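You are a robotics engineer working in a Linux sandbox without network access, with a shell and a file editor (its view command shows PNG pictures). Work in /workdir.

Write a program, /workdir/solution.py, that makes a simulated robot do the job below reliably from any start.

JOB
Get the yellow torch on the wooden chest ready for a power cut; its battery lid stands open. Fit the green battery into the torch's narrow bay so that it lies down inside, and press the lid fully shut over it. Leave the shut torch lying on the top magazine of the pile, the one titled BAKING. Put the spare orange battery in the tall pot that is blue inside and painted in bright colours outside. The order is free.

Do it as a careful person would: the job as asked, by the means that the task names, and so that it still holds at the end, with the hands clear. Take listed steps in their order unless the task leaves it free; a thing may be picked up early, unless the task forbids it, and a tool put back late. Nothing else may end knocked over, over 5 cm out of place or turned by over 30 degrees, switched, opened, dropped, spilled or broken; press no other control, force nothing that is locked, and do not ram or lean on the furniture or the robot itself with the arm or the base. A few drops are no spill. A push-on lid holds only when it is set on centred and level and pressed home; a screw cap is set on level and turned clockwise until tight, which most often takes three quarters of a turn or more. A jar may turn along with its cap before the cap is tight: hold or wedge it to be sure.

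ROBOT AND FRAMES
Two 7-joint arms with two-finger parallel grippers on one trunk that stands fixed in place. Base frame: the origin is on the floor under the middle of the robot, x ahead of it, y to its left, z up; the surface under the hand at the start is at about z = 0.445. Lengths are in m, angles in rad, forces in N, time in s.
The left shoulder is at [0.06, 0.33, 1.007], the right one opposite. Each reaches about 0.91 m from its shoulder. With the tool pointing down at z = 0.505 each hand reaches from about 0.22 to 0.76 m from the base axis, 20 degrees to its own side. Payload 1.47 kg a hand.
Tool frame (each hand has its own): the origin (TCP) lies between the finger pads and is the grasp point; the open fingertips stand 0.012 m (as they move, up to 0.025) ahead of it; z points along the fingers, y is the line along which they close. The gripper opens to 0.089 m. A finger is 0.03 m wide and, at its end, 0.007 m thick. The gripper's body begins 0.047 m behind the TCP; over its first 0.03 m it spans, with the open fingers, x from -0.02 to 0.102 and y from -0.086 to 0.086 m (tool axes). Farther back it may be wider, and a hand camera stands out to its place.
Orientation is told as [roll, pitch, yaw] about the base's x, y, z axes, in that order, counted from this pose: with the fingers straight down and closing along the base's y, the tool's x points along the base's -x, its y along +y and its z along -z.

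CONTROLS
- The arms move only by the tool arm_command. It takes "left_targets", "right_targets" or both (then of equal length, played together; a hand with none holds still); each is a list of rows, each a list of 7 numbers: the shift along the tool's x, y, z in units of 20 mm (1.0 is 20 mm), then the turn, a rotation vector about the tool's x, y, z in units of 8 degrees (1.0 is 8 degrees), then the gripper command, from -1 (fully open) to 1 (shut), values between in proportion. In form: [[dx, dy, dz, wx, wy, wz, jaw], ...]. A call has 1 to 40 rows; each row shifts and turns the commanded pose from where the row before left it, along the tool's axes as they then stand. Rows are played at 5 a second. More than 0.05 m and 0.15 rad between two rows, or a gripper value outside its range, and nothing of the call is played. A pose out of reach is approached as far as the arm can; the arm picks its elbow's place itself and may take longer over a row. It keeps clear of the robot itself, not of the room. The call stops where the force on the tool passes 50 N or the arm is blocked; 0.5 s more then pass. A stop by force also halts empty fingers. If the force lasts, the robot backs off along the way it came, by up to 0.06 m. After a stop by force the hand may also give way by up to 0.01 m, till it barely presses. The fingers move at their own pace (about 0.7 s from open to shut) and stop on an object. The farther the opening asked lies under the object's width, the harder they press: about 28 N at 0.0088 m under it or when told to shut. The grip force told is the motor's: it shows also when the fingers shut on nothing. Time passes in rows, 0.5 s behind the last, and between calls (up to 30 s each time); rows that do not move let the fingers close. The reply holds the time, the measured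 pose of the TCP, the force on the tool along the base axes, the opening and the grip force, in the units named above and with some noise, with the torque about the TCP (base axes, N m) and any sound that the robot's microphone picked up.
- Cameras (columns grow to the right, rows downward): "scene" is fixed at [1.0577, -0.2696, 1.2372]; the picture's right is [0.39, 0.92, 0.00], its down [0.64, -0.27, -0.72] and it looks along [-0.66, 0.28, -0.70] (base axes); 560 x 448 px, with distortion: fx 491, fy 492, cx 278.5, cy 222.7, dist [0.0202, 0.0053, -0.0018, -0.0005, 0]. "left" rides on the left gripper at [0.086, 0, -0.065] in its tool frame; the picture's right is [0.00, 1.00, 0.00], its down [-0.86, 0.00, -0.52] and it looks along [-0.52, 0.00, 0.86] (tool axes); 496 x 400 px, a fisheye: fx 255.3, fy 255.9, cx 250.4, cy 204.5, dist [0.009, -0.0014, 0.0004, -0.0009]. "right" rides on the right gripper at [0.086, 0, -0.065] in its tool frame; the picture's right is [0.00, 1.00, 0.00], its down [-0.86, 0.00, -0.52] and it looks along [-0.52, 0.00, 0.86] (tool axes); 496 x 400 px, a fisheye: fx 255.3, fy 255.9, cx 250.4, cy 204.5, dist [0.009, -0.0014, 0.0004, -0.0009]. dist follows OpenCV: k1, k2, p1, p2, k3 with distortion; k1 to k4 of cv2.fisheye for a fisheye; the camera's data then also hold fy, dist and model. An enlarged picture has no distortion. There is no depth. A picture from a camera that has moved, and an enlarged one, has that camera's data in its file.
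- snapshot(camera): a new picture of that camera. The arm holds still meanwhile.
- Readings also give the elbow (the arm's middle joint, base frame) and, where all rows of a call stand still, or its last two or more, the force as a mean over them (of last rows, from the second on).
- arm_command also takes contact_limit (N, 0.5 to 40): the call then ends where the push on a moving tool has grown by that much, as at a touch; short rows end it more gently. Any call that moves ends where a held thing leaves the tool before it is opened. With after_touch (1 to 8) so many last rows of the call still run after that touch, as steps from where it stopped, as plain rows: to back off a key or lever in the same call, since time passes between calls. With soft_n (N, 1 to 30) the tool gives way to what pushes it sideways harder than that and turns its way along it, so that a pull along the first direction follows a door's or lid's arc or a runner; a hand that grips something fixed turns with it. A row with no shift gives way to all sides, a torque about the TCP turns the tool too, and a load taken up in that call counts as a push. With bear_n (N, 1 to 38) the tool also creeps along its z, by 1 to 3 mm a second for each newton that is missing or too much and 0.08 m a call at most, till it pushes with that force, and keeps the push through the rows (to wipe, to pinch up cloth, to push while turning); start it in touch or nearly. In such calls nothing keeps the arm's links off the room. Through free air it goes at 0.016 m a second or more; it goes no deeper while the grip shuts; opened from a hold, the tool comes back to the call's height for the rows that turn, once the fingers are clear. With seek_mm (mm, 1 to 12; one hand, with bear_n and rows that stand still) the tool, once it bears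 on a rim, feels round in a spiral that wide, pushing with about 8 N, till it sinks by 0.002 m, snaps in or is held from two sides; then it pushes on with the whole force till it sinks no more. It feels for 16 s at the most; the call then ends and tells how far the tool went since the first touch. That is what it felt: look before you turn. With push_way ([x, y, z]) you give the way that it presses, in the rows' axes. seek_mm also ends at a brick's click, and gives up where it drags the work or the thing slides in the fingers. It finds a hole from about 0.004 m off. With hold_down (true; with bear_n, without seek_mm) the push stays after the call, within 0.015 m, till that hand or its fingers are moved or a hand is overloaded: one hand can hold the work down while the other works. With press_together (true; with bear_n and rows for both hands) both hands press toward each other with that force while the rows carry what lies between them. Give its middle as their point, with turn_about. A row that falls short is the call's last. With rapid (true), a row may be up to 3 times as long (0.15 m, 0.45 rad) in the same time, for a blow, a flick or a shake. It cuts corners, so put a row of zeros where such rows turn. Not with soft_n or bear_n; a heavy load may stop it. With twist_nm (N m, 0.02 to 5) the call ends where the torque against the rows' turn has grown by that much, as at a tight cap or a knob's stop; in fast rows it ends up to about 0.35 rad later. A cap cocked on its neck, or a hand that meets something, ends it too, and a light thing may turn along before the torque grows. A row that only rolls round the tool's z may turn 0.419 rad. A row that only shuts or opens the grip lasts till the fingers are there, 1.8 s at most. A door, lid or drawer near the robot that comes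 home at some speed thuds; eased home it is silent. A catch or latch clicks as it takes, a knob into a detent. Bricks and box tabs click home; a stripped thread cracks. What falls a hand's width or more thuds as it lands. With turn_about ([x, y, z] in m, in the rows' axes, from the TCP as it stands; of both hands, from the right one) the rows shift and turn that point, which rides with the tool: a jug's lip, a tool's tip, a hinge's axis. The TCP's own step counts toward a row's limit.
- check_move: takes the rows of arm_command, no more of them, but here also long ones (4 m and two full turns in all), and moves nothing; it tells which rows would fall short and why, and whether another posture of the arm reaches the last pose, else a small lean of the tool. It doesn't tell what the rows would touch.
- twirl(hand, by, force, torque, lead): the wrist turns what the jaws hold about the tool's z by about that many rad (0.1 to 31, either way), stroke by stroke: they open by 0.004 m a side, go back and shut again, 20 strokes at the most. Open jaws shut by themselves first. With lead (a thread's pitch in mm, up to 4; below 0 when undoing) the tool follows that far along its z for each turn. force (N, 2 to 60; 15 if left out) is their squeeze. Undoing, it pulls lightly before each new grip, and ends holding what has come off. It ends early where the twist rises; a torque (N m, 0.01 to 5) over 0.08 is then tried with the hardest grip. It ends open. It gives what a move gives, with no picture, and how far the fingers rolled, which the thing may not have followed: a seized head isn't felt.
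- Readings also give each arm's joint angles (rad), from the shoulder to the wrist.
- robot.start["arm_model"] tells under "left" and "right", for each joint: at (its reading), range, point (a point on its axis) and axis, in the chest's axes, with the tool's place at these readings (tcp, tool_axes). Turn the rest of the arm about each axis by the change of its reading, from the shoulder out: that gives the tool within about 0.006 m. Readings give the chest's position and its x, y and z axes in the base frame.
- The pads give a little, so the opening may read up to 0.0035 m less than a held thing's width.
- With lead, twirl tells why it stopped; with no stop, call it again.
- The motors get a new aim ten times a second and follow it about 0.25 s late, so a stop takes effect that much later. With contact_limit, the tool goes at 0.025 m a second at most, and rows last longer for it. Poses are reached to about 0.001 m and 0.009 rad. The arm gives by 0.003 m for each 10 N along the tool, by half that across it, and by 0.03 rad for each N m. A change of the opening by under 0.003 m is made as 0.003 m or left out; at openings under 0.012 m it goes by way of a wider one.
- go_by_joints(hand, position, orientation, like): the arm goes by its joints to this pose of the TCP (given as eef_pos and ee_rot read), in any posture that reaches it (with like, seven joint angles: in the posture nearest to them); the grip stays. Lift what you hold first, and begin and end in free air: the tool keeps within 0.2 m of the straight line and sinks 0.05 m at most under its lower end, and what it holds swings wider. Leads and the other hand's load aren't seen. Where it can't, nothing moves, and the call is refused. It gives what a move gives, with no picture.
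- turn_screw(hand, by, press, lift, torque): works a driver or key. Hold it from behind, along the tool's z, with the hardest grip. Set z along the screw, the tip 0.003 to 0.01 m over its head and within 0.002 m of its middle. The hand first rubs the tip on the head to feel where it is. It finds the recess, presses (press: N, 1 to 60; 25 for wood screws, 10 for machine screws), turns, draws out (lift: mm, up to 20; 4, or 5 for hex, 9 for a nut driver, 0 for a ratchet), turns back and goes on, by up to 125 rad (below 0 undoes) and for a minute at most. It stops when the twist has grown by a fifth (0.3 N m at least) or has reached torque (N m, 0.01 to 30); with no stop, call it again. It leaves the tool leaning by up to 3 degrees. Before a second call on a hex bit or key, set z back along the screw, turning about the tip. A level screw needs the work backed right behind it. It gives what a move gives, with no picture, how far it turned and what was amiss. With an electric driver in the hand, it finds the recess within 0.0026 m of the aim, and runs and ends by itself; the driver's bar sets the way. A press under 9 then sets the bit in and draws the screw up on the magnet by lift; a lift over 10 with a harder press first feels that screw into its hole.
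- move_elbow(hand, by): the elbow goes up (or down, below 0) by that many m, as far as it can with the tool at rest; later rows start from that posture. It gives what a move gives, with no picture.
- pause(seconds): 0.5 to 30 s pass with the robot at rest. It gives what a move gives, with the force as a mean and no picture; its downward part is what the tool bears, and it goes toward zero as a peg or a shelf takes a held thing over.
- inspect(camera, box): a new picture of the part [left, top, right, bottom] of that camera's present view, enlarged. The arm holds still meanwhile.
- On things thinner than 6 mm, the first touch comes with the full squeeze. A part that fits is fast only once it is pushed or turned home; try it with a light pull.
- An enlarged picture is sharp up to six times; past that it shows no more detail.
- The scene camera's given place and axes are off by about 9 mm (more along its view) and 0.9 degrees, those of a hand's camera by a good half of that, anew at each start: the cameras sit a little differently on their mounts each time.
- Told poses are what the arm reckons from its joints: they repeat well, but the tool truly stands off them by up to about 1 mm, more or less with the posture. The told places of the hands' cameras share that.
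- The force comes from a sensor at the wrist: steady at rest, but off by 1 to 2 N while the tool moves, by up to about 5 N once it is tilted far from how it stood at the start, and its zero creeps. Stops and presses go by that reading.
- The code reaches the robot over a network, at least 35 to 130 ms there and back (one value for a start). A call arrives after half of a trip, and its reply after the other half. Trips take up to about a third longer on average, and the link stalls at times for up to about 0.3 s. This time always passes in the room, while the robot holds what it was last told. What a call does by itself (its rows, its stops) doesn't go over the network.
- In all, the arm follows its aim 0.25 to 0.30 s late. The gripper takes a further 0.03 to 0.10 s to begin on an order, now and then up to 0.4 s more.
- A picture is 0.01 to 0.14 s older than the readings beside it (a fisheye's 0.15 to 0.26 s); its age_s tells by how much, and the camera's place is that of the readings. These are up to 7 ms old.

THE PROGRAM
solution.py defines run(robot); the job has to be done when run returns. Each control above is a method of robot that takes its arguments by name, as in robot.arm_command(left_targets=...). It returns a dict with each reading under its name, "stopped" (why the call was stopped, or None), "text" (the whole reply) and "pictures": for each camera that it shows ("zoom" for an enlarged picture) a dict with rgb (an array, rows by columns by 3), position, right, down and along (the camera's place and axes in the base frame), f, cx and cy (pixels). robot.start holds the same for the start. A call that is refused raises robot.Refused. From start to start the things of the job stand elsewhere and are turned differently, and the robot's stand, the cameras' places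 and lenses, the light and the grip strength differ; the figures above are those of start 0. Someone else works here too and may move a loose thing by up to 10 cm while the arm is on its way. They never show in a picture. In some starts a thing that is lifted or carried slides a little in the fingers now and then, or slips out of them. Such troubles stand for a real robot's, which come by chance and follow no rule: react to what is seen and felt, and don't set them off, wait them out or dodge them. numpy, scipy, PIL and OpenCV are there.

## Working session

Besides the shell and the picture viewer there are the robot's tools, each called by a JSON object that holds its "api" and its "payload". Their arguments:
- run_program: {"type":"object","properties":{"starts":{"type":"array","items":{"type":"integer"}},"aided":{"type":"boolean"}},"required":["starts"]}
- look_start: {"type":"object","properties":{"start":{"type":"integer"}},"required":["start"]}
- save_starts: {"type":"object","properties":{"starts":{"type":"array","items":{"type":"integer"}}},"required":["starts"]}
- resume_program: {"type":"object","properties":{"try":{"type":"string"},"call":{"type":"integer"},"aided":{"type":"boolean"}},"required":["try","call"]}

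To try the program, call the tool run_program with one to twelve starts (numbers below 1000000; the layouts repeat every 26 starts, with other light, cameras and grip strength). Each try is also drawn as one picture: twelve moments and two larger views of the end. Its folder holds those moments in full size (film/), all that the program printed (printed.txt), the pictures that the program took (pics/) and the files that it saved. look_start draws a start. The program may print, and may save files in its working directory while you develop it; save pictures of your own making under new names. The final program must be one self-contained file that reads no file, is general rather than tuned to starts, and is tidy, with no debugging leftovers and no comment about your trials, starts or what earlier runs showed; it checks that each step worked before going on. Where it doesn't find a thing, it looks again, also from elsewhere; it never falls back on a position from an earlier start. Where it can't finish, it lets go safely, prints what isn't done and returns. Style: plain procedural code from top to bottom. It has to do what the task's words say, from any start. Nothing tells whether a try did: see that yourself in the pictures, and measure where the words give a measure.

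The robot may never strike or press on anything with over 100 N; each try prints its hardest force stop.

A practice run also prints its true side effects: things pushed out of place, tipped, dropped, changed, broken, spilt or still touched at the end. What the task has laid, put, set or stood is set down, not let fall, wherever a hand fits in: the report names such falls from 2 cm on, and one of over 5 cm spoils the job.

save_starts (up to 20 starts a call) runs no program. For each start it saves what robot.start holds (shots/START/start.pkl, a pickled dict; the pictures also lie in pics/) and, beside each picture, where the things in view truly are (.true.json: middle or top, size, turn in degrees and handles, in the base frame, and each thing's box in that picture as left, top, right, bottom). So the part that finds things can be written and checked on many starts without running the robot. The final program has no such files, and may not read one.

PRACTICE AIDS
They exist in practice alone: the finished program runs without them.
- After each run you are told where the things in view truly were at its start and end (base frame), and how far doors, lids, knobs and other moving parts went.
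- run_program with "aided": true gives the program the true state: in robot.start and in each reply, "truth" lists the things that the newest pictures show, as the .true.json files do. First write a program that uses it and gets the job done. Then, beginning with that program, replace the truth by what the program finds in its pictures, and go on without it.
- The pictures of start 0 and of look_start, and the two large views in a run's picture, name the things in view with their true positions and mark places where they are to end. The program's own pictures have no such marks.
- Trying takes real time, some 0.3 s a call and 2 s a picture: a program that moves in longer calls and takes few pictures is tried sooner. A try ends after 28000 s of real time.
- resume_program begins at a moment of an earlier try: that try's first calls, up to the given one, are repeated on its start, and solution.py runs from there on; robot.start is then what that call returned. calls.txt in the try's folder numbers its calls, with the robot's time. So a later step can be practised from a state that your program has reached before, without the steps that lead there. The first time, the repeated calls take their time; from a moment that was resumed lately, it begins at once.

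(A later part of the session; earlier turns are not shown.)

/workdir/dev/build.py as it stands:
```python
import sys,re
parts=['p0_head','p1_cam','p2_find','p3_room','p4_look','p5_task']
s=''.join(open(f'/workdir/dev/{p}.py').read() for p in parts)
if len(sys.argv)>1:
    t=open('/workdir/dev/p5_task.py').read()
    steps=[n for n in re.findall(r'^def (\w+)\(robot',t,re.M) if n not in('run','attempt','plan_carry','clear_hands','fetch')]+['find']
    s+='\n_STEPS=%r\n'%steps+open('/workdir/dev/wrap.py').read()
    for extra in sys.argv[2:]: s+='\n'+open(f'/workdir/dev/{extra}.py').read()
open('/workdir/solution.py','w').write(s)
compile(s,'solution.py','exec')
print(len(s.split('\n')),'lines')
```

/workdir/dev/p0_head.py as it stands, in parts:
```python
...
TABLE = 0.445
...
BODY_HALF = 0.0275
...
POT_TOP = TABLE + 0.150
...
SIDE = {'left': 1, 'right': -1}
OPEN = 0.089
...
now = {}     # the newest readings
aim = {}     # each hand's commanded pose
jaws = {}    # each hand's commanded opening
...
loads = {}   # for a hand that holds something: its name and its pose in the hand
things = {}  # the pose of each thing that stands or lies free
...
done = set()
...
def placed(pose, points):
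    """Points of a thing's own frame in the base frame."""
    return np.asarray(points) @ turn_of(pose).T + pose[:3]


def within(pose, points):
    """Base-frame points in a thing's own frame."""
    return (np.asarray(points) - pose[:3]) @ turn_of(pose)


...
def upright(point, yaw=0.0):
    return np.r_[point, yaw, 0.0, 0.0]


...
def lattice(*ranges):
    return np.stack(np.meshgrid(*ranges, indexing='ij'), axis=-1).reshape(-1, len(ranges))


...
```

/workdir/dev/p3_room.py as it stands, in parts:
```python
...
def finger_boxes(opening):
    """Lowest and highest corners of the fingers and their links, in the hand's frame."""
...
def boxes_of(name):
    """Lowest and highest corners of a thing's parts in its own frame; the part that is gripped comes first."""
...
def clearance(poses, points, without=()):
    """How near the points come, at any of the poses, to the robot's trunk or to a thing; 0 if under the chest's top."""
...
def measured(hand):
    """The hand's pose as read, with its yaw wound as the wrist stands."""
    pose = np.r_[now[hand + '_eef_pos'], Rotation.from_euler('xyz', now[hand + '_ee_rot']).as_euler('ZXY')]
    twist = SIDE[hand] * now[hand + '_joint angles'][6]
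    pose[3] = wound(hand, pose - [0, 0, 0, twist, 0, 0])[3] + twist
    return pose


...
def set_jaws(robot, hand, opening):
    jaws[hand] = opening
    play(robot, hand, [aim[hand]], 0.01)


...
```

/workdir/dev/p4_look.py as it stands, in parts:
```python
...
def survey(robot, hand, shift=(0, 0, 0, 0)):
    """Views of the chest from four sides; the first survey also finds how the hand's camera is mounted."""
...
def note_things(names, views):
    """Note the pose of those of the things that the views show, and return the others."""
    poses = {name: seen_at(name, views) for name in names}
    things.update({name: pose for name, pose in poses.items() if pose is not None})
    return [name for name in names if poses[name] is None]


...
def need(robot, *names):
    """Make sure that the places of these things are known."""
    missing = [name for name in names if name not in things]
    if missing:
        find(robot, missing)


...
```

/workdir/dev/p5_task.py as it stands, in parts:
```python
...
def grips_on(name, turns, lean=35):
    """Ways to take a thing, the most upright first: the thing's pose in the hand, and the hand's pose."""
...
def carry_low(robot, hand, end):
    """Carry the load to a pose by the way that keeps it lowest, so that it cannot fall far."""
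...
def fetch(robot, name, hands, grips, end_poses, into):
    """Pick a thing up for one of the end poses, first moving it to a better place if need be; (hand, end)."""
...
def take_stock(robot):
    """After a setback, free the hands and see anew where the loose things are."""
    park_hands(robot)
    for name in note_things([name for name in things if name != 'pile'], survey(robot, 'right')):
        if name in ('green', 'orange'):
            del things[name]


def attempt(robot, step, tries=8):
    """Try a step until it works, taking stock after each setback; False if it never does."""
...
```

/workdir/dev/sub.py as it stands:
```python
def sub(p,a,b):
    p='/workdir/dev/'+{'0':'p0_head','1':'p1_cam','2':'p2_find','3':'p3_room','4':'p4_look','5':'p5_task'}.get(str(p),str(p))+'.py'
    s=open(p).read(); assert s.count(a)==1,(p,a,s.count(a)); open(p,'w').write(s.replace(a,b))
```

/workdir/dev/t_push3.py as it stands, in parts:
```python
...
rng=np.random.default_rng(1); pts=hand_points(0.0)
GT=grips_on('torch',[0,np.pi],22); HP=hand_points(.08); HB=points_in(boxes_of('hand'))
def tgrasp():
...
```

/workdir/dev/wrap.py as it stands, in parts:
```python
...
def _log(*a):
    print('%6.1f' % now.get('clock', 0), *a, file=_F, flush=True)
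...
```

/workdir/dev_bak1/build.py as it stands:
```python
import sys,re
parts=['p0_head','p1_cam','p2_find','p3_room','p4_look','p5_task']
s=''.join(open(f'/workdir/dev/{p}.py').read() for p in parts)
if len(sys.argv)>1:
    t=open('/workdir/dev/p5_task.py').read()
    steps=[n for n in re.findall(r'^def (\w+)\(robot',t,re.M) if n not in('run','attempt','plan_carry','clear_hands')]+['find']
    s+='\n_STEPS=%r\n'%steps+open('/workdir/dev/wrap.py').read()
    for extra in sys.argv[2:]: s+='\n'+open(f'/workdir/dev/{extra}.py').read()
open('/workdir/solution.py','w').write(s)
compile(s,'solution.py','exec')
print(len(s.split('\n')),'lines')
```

```bash
cd /workdir && cat > dev/t_q.py <<'E'
exec(open('/workdir/dev/t_plan.py').read().split("if __name__")[0])
T=upright([.571,-.088,TABLE],np.radians(17)); pot=upright([.414,-.181,POT_TOP])
for z in (.5075,.49,.4784):
  H=np.r_[.5758,-.0816,z,np.radians([16.4,-14.2,-6])]
  o=[]
  for i,b in enumerate(finger_boxes(.08)+boxes_of('hand')):
    P=lattice(*(np.linspace(a,c,25) for a,c in zip(*b))); L=within(T,placed(H,P))
    d=[np.linalg.norm(np.maximum(np.maximum(lo-L,L-hi),0),axis=1).min() for lo,hi in np.array(boxes_of('torch'))]
    things.clear(); things['pot']=pot; d.append(clearance([H],P))
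    if min(d)<.012: o.append('%d:%d=%.1f'%(i,np.argmin(d),min(d)*1e3))
  print(z,o)
E
python dev/t_q.py; grep -A9 'plan torch' runs/019_start36/log.txt | grep -v 'search\|truth' | head -12 | sed -E 's/ +/ /g' | cut -c1-150;  grep -A8 'grasp right torch' runs/019_start36/log.txt | head -9| sed -E 's/ +/ /g' | cut -c1-150
```

```text
0.5075 ['3:0=12.0']
0.49 ['0:0=7.6', '3:0=12.0']
0.4784 ['0:0=4.8', '1:0=4.9', '3:0=12.0', '6:2=5.5', '8:4=9.5', '9:2=8.0']
 118.5 plan torch ('right', '[6.9 2.4 34.0 | 0.0 -14.0 -6.0]', 'end', '[546.9 -80.0 480.1 | -0.0 0.0 -6.0]') 0.2s
 118.5 == pick_up right torch
 126.4 #92 r n33 [573.3 -83.9 661.0 | 16.0 -14.3 -6.1] F [-0.1, -0.1, -0.3] w 0.0883 q(48,50,-20,104,-1,26,-160) 
 129.2 #95 r n3 [573.0 -84.1 564.6 | 15.4 -14.0 -5.8] F [0.2, 0.3, -0.3] w 0.0797 q(44,65,-16,95,-2,20,-157) 
--
 641.4 plan torch ('left', '[8.0 0.0 31.6 | -0.0 0.0 0.0]', 'end', '[541.8 162.3 514.1 | 0.0 0.0 0.0]') 0.0s
 641.4 == pick_up left torch
 645.6 #383 l n17 [547.9 -78.0 656.3 | -1.8 0.3 -0.1] F [-0.1, 0.3, 0.5] w 0.0887 q(35,59,6,80,-9,41,-137) 
 648.3 #386 l n3 [550.1 -79.1 561.1 | -0.8 0.0 0.2] F [-0.1, 0.9, 0.4] w 0.08 q(37,74,4,69,-7,37,-138) 
 650.6 #389 l n1 [550.5 -76.9 547.1 | 1.6 -0.2 0.1] F [-0.1, 0.7, 0.5] w 0.08 q(37,76,4,67,-6,36,-136) 
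 650.6 == grasp left torch
 131.4 == grasp right torch
 135.6 #99 r n18 [573.2 -84.1 478.9 | 15.5 -13.9 -5.8] F [0.0, 0.0, -0.1] w 0.0797 q(42,80,-14,83,-3,18,-154) 
 137.4 #100 r n1 [574.5 -83.4 481.8 | 15.5 -13.9 -5.8] F [-1.2, -0.9, 5.7] w 0.0605 q(43,79,-15,83,-1,19,-156) 
 139.6 #101 r n4 [574.8 -83.9 504.3 | 15.4 -14.2 -5.9] F [0.0, 0.2, -1.8] w 0.0589 q(43,75,-15,87,-2,19,-156) 
 139.6 == put_down right
 139.6 == carry_low right
 142.1 #103 r n5 [546.8 -80.7 505.0 | 0.1 -0.1 -6.0] F [0.1, 0.0, -1.6] w 0.0589 q(33,70,-4,97,5,8,-154) 
 145.2 #104 r n26 [547.9 -80.6 487.3 | 0.2 -0.3 -6.0] F [0.2, 0.0, -1.4] w 0.058 q(32,73,-4,93,4,8,-153) stopped in row 13 (right hand): the force on 
 146.4 == let_go right
```

```bash
cd /workdir && python - <<'E'
import sys; sys.path.insert(0,'dev')
from sub import sub
sub(5,"np.radians([0, 5, -5, 10, -10, 14, -14])","np.radians([0, 5, -5, 10, -10, 14, -14, 20, -20])")
sub(5,"lattice(np.radians(range(-45, 46, 15)), np.radians([0, -15, 15, -30, 30]))","lattice(*[np.radians(range(-45, 46, 15))] * 2)")
sub(5,"return 2 * BODY_HALF, 0.080","return 2 * BODY_HALF, 0.084")
sub(5,"< 0.009:\n        raise RuntimeError(f'the fingers did not","< 0.011:\n        raise RuntimeError(f'the fingers did not")
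E
sed -i 's/HP=hand_points(.08)/HP=hand_points(.084)/' dev/t_push3.py; time python dev/t_push3.py | sed "s/'g', //g"
```

```text
150 116 ['1:0,0+', '1:-15,0+', '2:0,0+', '1:0,0+', 'none[743 -197 445|-183 0 0][367 -157 150|]8[]', 'none[714 -49 445|64 0 0][-120 308 150|]8[]', '2:0,0+', '1:0,0+', 'g']
real	0m24.564s
user	0m24.698s
sys	0m0.045s
```

```bash
cd /workdir && grep -n '== lay_torch' -B2 runs/019_start36/log.txt | cut -c1-80; cat > dev/x_drop.py <<'E'
_CASES=[(0.0,0),(0.012,0),(-0.008,20),(0.0,90),(0.0,-90),(0.02,45),(-0.01,135),(0.025,0)]
def _run(robot):
    now.update(robot.start)
    for hand in SIDE: aim[hand], jaws[hand] = measured(hand), OPEN
    done.update(['orange','green','lid'])
    note_things(['pile','pot','torch'], survey(robot,'left')+survey(robot,'right'))
    for k,(out,yaw) in enumerate(_CASES):
        P=things['pile']; goal=upright([P[0]-0.04,P[1]-0.1075-out,P[2]+0.02],np.radians(yaw))
        def drop(robot):
            need(robot,'torch')
            hand,end=fetch(robot,'torch',['left','right'],grips_on('torch',[0.0,np.pi],22),partial(holding,[goal]),'pile')
            carry_low(robot,hand,end); loads.pop(hand); set_jaws(robot,hand,0.084); robot.pause(seconds=1)
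        attempt(robot,drop,3)
        _log('#### case',k,out,yaw); print('case',k)
        take_stock(robot)
        print('ok',attempt(robot,lay_torch,4))
E
python dev/build.py dev x_drop
```

```text
428- 636.1    #377 r n22 [543.3 -76.9 527.0 | -1.5 -0.2 0.3] F [0.0, -0.1, 1.2] 
429- 637.7    #378 r n4 [541.2 -77.3 660.8 | -1.5 -0.1 0.3] F [0.1, -0.4, 1.1] w
430: 637.7 == lay_torch
1421 lines
```

{"api": "resume_program", "payload": {"try": "019_start36", "call": 378, "aided": true}}

```text
start 36: the program ran to its end; ended at 5371 s after 3235 calls; force stops 0; side effects: torch tipped; picture: runs/021_start36/film.png
truly, at the start (base frame, m): rechargeable battery middle [0.535, -0.227, 0.461], turned -129.0 degrees; battery bay of the torch top [0.589, -0.084, 0.45], turned -74.0 degrees; battery lid of the torch middle [0.636, -0.07, 0.532], turned to 100.0 degrees (shut 0.0, open 100.0); torch middle [0.569, -0.089, 0.473], turned -74.0 degrees; magazine middle [0.535, 0.166, 0.479], turned 91.0 degrees; rechargeable battery middle [0.719, -0.144, 0.461], turned -125.0 degrees; painted pot middle [0.414, -0.181, 0.52], turned 92.0 degrees; magazine middle [0.535, 0.161, 0.471], turned 98.0 degrees; torch switch middle [0.532, -0.1, 0.51], turned to -0.0 degrees (shut 0.0, open 50.0); magazine middle [0.535, 0.159, 0.464], turned 90.0 degrees; magazine middle [0.535, 0.166, 0.456], turned 96.0 degrees; magazine middle [0.535, 0.162, 0.449], turned 94.0 degrees
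truly, at the end (base frame, m): battery bay of the torch top [0.498, 0.053, 0.524], turned 177.0 degrees; battery lid of the torch middle [0.497, 0.06, 0.484], turned to 0.0 degrees (shut 0.0, open 100.0); torch middle [0.497, 0.039, 0.497], turned 177.0 degrees; magazine middle [0.535, 0.168, 0.479], turned 91.0 degrees; rechargeable battery middle [0.412, -0.182, 0.465], turned -115.0 degrees; painted pot middle [0.414, -0.181, 0.52], turned 92.0 degrees; disc player remote play key middle [0.452, 0.512, 0.466], slid to -0.0 (shut 0.0, open 0.002); disc player remote stop key middle [0.488, 0.512, 0.466], slid to -0.0 (shut 0.0, open 0.002); disc player remote eject key middle [0.522, 0.512, 0.466], slid to -0.0 (shut 0.0, open 0.002); tv remote channel up key middle [0.468, 0.422, 0.466], slid to -0.0 (shut 0.0, open 0.002); tv remote power key middle [0.432, 0.422, 0.466], slid to -0.0 (shut 0.0, open 0.002); disc player remote middle [0.54, 0.512, 0.455], turned 90.0 degrees; tv remote mute key middle [0.502, 0.422, 0.466], slid to -0.0 (shut 0.0, open 0.002); tv remote middle [0.52, 0.422, 0.455], turned 90.0 degrees; magazine middle [0.535, 0.161, 0.471], turned 98.0 degrees; magazine middle [0.535, 0.159, 0.464], turned 91.0 degrees
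truly, parts that move: battery lid of the torch turns from 0 (shut) to 100 (open) degrees: 100 at the start, -0 to 100 on the way, 0 at the end; torch switch turns from 0 (shut) to 50 (open) degrees: -0 at the start, -0 to -0 on the way, -0 at the end; tv remote power key slides from 0 (shut) to 2 (open) mm: -0 at the start, -0 to -0 on the way, -0 at the end; tv remote channel up key slides from 0 (shut) to 2 (open) mm: -0 at the start, -0 to -0 on the way, -0 at the end; chest lid turns from 0 (shut) to 98 (open) degrees: -0 at the start, -0 to -0 on the way, -0 at the end; tv remote mute key slides from 0 (shut) to 2 (open) mm: -0 at the start, -0 to -0 on the way, -0 at the end; disc player remote play key slides from 0 (shut) to 2 (open) mm: -0 at the start, -0 to -0 on the way, -0 at the end; disc player remote stop key slides from 0 (shut) to 2 (open) mm: -0 at the start, -0 to -0 on the way, -0 at the end
case 0
lay_torch: the fingers had no room to take the torch
ok True
drop: the fingers did not close on the torch
drop: the fingers did not close on the torch
case 1
lay_torch: the torch is not where it was
lay_torch: the fingers had no room to take the torch
lay_torch: the torch is not where it was
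ok True
case 2
ok True
case 3
lay_torch: cannot see: torch
lay_torch: cannot see: torch
lay_torch: cannot see: torch
lay_torch: cannot see: torch
ok False
drop: cannot see: torch
drop: cannot see: torch
drop: cannot see: torch
case 4
lay_torch: cannot see: torch
lay_torch: cannot see: torch
lay_torch: cannot see: torch
lay_torch: cannot see: torch
ok False
drop: cannot see: torch
drop: cannot see: torch
drop: cannot see: torch
case 5
lay_torch: cannot see: torch
lay_torch: cannot see: torch
lay_torch: cannot see: torch
lay_torch: cannot see: torch
ok False
drop: cannot see: torch
drop: cannot see: torch
drop: cannot see: torch
case 6
lay_torch: cannot see: torch
lay_torch: cannot see: torch
lay_torch: cannot see: torch
lay_torch: cannot see: torch
ok False
drop: cannot see: torch
drop: cannot see: torch
drop: cannot see: torch
case 7
lay_torch: cannot see: torch
lay_torch: cannot see: torch
lay_torch: cannot see: torch
lay_torch: cannot see: torch
ok False
```

```bash
cd /workdir && awk '/#### case 4/{exit} {print}' runs/021_start36/log.txt | grep -A400 '#### case 0' | grep '####\|search torch\|!! lay\|!! drop\|push_clear\|plan torch\| w 0.0[3-6]' | grep -v ' 0.00 ' | sed -E 's/ +/ /g; s/ q\(.*//; s/ F \[.*\] w/ w/' | cut -c1-130 | awk '/case 3/{c=1} c&&n++>8{exit} {print}' | head -70; for k in 0 1 2 3; do grep -A12 "#### case $k" runs/021_start36/log.txt | grep truth | head -1 | grep -o 't\[[^ ]* [^ ]* [^ ]*'; done
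```

```text
 716.3 #### case 0 0.0 0
 769.0 search torch 4 0.77 [507.5 -7.1 445.0 | 20.6 0.0 0.0] err(-3.2 -0.7 -2.0 | 94.6) tilt 90 0.2s
 769.0 plan torch None 0.5s
 769.0 plan torch None 0.5s
 769.0 == push_clear torch
 794.8 !! lay_torch the fingers had no room to take the torch
 820.8 search torch 4 0.77 [559.1 -13.2 445.0 | 42.2 0.0 0.0] err(-4.6 -2.5 -2.0 | 91.2) tilt 90 0.2s
 820.8 plan torch ('right', '[6.6 -4.7 36.4 | -0.0 20.0 -6.0]', 'end', '[540.6 167.6 521.2 | 30.0 0.0 -6.0]') 0.4s
 833.0 search torch 1 0.82 [559.6 -7.8 445.0 | 40.8 0.0 0.0] err(-8.3 1.5 -2.0 | 89.8) tilt 90 0.1s
 835.5 search torch 1 0.79 [560.5 -6.0 445.0 | 40.8 0.0 0.0] err(-9.1 3.3 -2.0 | 89.8) tilt 90 0.1s
 842.7 #127 r n1 [569.5 -6.7 483.0 | 40.8 19.4 -5.7] w 0.0608
 844.1 #128 r n4 [567.4 -5.9 505.7 | 40.8 20.1 -6.3] w 0.0471
 848.0 #130 r n16 [539.3 167.0 546.1 | 30.0 -0.1 -6.1] w 0.0471
 851.4 #131 r n26 [540.5 167.6 526.4 | 29.8 0.1 -6.2] w 0.0468
 859.8 search torch 1 pile 0.81 [531.6 164.3 482.5 | 29.1 0.0 0.0] err(-6.2 1.9 -2.5 | 89.1) tilt 90 0.1s
 864.1 plan torch ('left', '[8.0 0.0 31.6 | -0.0 0.0 0.0]', 'end', '[501.4 46.2 534.1 | 0.0 0.0 0.0]') 0.0s
 870.6 search torch 1 pile 0.80 [529.6 157.9 482.5 | 30.9 0.0 0.0] err(-1.7 -3.0 -2.5 | 90.9) tilt 90 0.1s
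 873.0 search torch 1 pile 0.78 [531.7 159.9 482.5 | 31.4 0.0 0.0] err(-2.3 -0.2 -2.5 | 91.4) tilt 90 0.1s
 880.1 #151 l n1 [538.9 164.0 515.4 | 31.5 0.0 0.3] w 0.0477
 881.3 #152 l n1 [538.9 163.9 514.5 | 31.5 0.0 0.2] w 0.0676
 882.9 #153 l n5 [537.9 163.9 554.7 | 31.5 0.0 0.2] w 0.0676
 884.3 #154 l n3 [538.6 163.5 661.2 | 31.5 0.0 0.2] w 0.0676
 885.5 #155 l n2 [538.5 164.3 720.6 | 31.5 0.0 0.2] w 0.0676
 909.3 search torch 4 0.38 [400.1 -186.2 445.0 | 322.0 0.0 0.0] err(229.9 -286.1 -40.0 | 22.0) tilt 90 0.2s
 909.3 search torch 4 pile 0.65 [541.0 133.2 482.5 | 23.9 0.0 0.0] err(23.7 -4.4 -2.5 | 83.9) tilt 90 0.5s
 914.2 plan torch ('left', '[8.0 0.0 31.6 | -0.0 0.0 0.0]', 'end', '[501.4 46.2 534.1 | 0.0 0.0 0.0]') 0.0s
 920.8 search torch 1 pile 0.80 [530.5 158.0 482.5 | 29.5 0.0 0.0] err(-3.0 -1.1 -2.5 | 89.5) tilt 90 0.1s
 923.1 search torch 1 pile 0.78 [533.0 157.5 482.5 | 32.8 0.0 0.0] err(-1.3 0.7 -2.5 | 92.8) tilt 90 0.1s
 930.2 #185 l n1 [540.0 162.3 513.9 | 32.7 0.0 0.0] w 0.0471
 931.2 #186 l n1 [540.0 162.3 513.9 | 32.7 0.0 0.0] w 0.0673
 932.9 #187 l n5 [539.3 162.0 553.7 | 32.7 0.0 0.0] w 0.0673
 934.2 #188 l n3 [538.9 162.2 660.3 | 32.7 0.0 0.0] w 0.0673
 935.3 #189 l n2 [539.2 161.6 719.8 | 32.7 0.0 0.0] w 0.0673
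 958.2 search torch 4 0.38 [399.9 -186.3 445.0 | 322.5 0.0 0.0] err(217.5 -294.1 -40.0 | 20.5) tilt 90 0.3s
 958.2 search torch 4 pile 0.66 [535.6 145.8 482.5 | 24.8 0.0 0.0] err(7.8 -3.0 -2.5 | 82.8) tilt 90 0.6s
 963.3 plan torch ('left', '[8.0 0.0 31.6 | -0.0 0.0 0.0]', 'end', '[501.4 46.2 534.1 | 0.0 0.0 0.0]') 0.0s
 969.8 search torch 1 pile 0.80 [532.2 156.0 482.5 | 33.8 0.0 0.0] err(-2.7 -0.4 -2.5 | 91.8) tilt 90 0.1s
 972.2 search torch 1 pile 0.79 [532.2 156.5 482.5 | 33.7 0.0 0.0] err(-3.1 -0.2 -2.5 | 91.7) tilt 90 0.2s
 979.3 #219 l n1 [539.2 160.9 514.8 | 33.8 0.1 0.1] w 0.0561
 980.7 #220 l n4 [537.9 161.6 538.7 | 33.8 0.1 0.1] w 0.0561
 984.2 #222 l n11 [501.7 46.3 533.3 | -0.0 -0.2 -0.1] w 0.0471
 985.4 #### case 1 0.012 0
1038.5 search torch 4 0.69 [504.5 -11.3 445.0 | 11.2 0.0 0.0] err(1.4 -0.9 -6.0 | -177.8) tilt 165 0.2s
1038.5 search torch 4 pile 0.57 [503.9 -1.2 482.5 | 366.1 0.0 0.0] err(0.4 -11.0 31.5 | 177.1) tilt 165 0.3s
1063.6 search torch 8 0.75 [494.3 -14.9 445.0 | 8.0 0.0 0.0] err(12.0 1.0 -6.0 | 179.0) tilt 165 0.5s
1063.6 plan torch ('left', '[8.0 -4.2 35.0 | -0.0 20.0 0.0]', 'end', '[541.4 165.7 519.8 | 0.0 0.0 0.0]') 0.4s
1074.3 search torch 1 0.80 [504.5 -10.2 445.0 | 6.1 0.0 0.0] err(1.2 -2.0 -6.0 | 177.1) tilt 165 0.1s
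1074.3 search torch 1 0.80 [504.5 -10.2 445.0 | 6.1 0.0 0.0] err(1.2 -2.0 -6.0 | 177.1) tilt 165 0.1s
1074.3 !! lay_torch the torch is not where it was
1098.7 search torch 4 0.70 [502.9 -7.3 445.0 | 4.7 0.0 0.0] err(2.3 -5.1 -6.0 | 175.7) tilt 165 0.3s
1098.7 search torch 4 pile 0.58 [504.8 -0.9 482.5 | 363.3 0.0 0.0] err(-0.6 -11.2 31.5 | 174.3) tilt 165 0.4s
1098.7 plan torch None 0.7s
1098.7 plan torch None 0.6s
1098.7 == push_clear torch
1122.6 !! lay_torch the fingers had no room to take the torch
1146.8 search torch 4 0.72 [419.1 -55.3 445.0 | 20.2 0.0 0.0] err(18.6 3.0 -6.0 | -176.8) tilt 165 0.3s
1151.8 plan torch ('left', '[9.9 1.5 33.3 | -0.0 -10.0 12.0]', 'end', '[542.0 170.6 516.3 | 30.0 0.0 12.0]') 0.5s
1158.5 search torch 1 0.82 [434.9 -49.8 445.0 | 20.2 0.0 0.0] err(1.9 2.4 -6.0 | -176.8) tilt 165 0.1s
1158.5 search torch 1 0.82 [434.9 -49.8 445.0 | 20.2 0.0 0.0] err(1.9 2.4 -6.0 | -176.8) tilt 165 0.1s
1158.5 !! lay_torch the torch is not where it was
1182.7 search torch 4 0.72 [419.7 -57.7 445.0 | 16.9 0.0 0.0] err(18.8 5.5 -6.0 | 179.9) tilt 165 0.3s
1182.7 search torch 4 pile 0.15 [516.8 246.2 482.5 | 296.7 0.0 0.0] err(-163.0 -256.8 31.5 | 99.7) tilt 165 0.2s
1187.3 plan torch ('left', '[8.7 -0.6 31.5 | -0.0 5.0 6.0]', 'end', '[540.9 170.0 514.1 | 30.0 0.0 6.0]') 0.1s
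1194.2 search torch 1 0.83 [435.1 -50.2 445.0 | 19.2 0.0 0.0] err(1.8 2.8 -6.0 | -177.8) tilt 165 0.1s
1196.8 search torch 1 0.81 [437.0 -48.6 445.0 | 14.5 0.0 0.0] err(-0.5 1.8 -6.0 | 177.5) tilt 165 0.1s
1204.0 #364 l n1 [445.0 -45.9 475.8 | 14.6 5.0 6.0] w 0.0549
1205.4 #365 l n4 [444.8 -45.8 500.4 | 14.6 5.0 6.0] w 0.0552
1210.8 #367 l n23 [539.5 170.9 538.1 | 30.1 -0.1 5.8] w 0.0552
1212.3 #368 l n25 [539.9 170.7 535.4 | 30.0 0.0 6.3] w 0.0549
1219.7 search torch 1 pile 0.83 [526.4 163.1 482.5 | 30.5 0.0 0.0] err(5.5 0.2 -6.5 | -179.5) tilt 165 0.1s
t[0.509, -0.01, 0.475]/-164.0/90
t[0.506, -0.012, 0.479]/99.0/165
t[0.489, 0.063, 0.513]/110.0/169
t[0.497, 0.039, 0.497]/177.0/168
```

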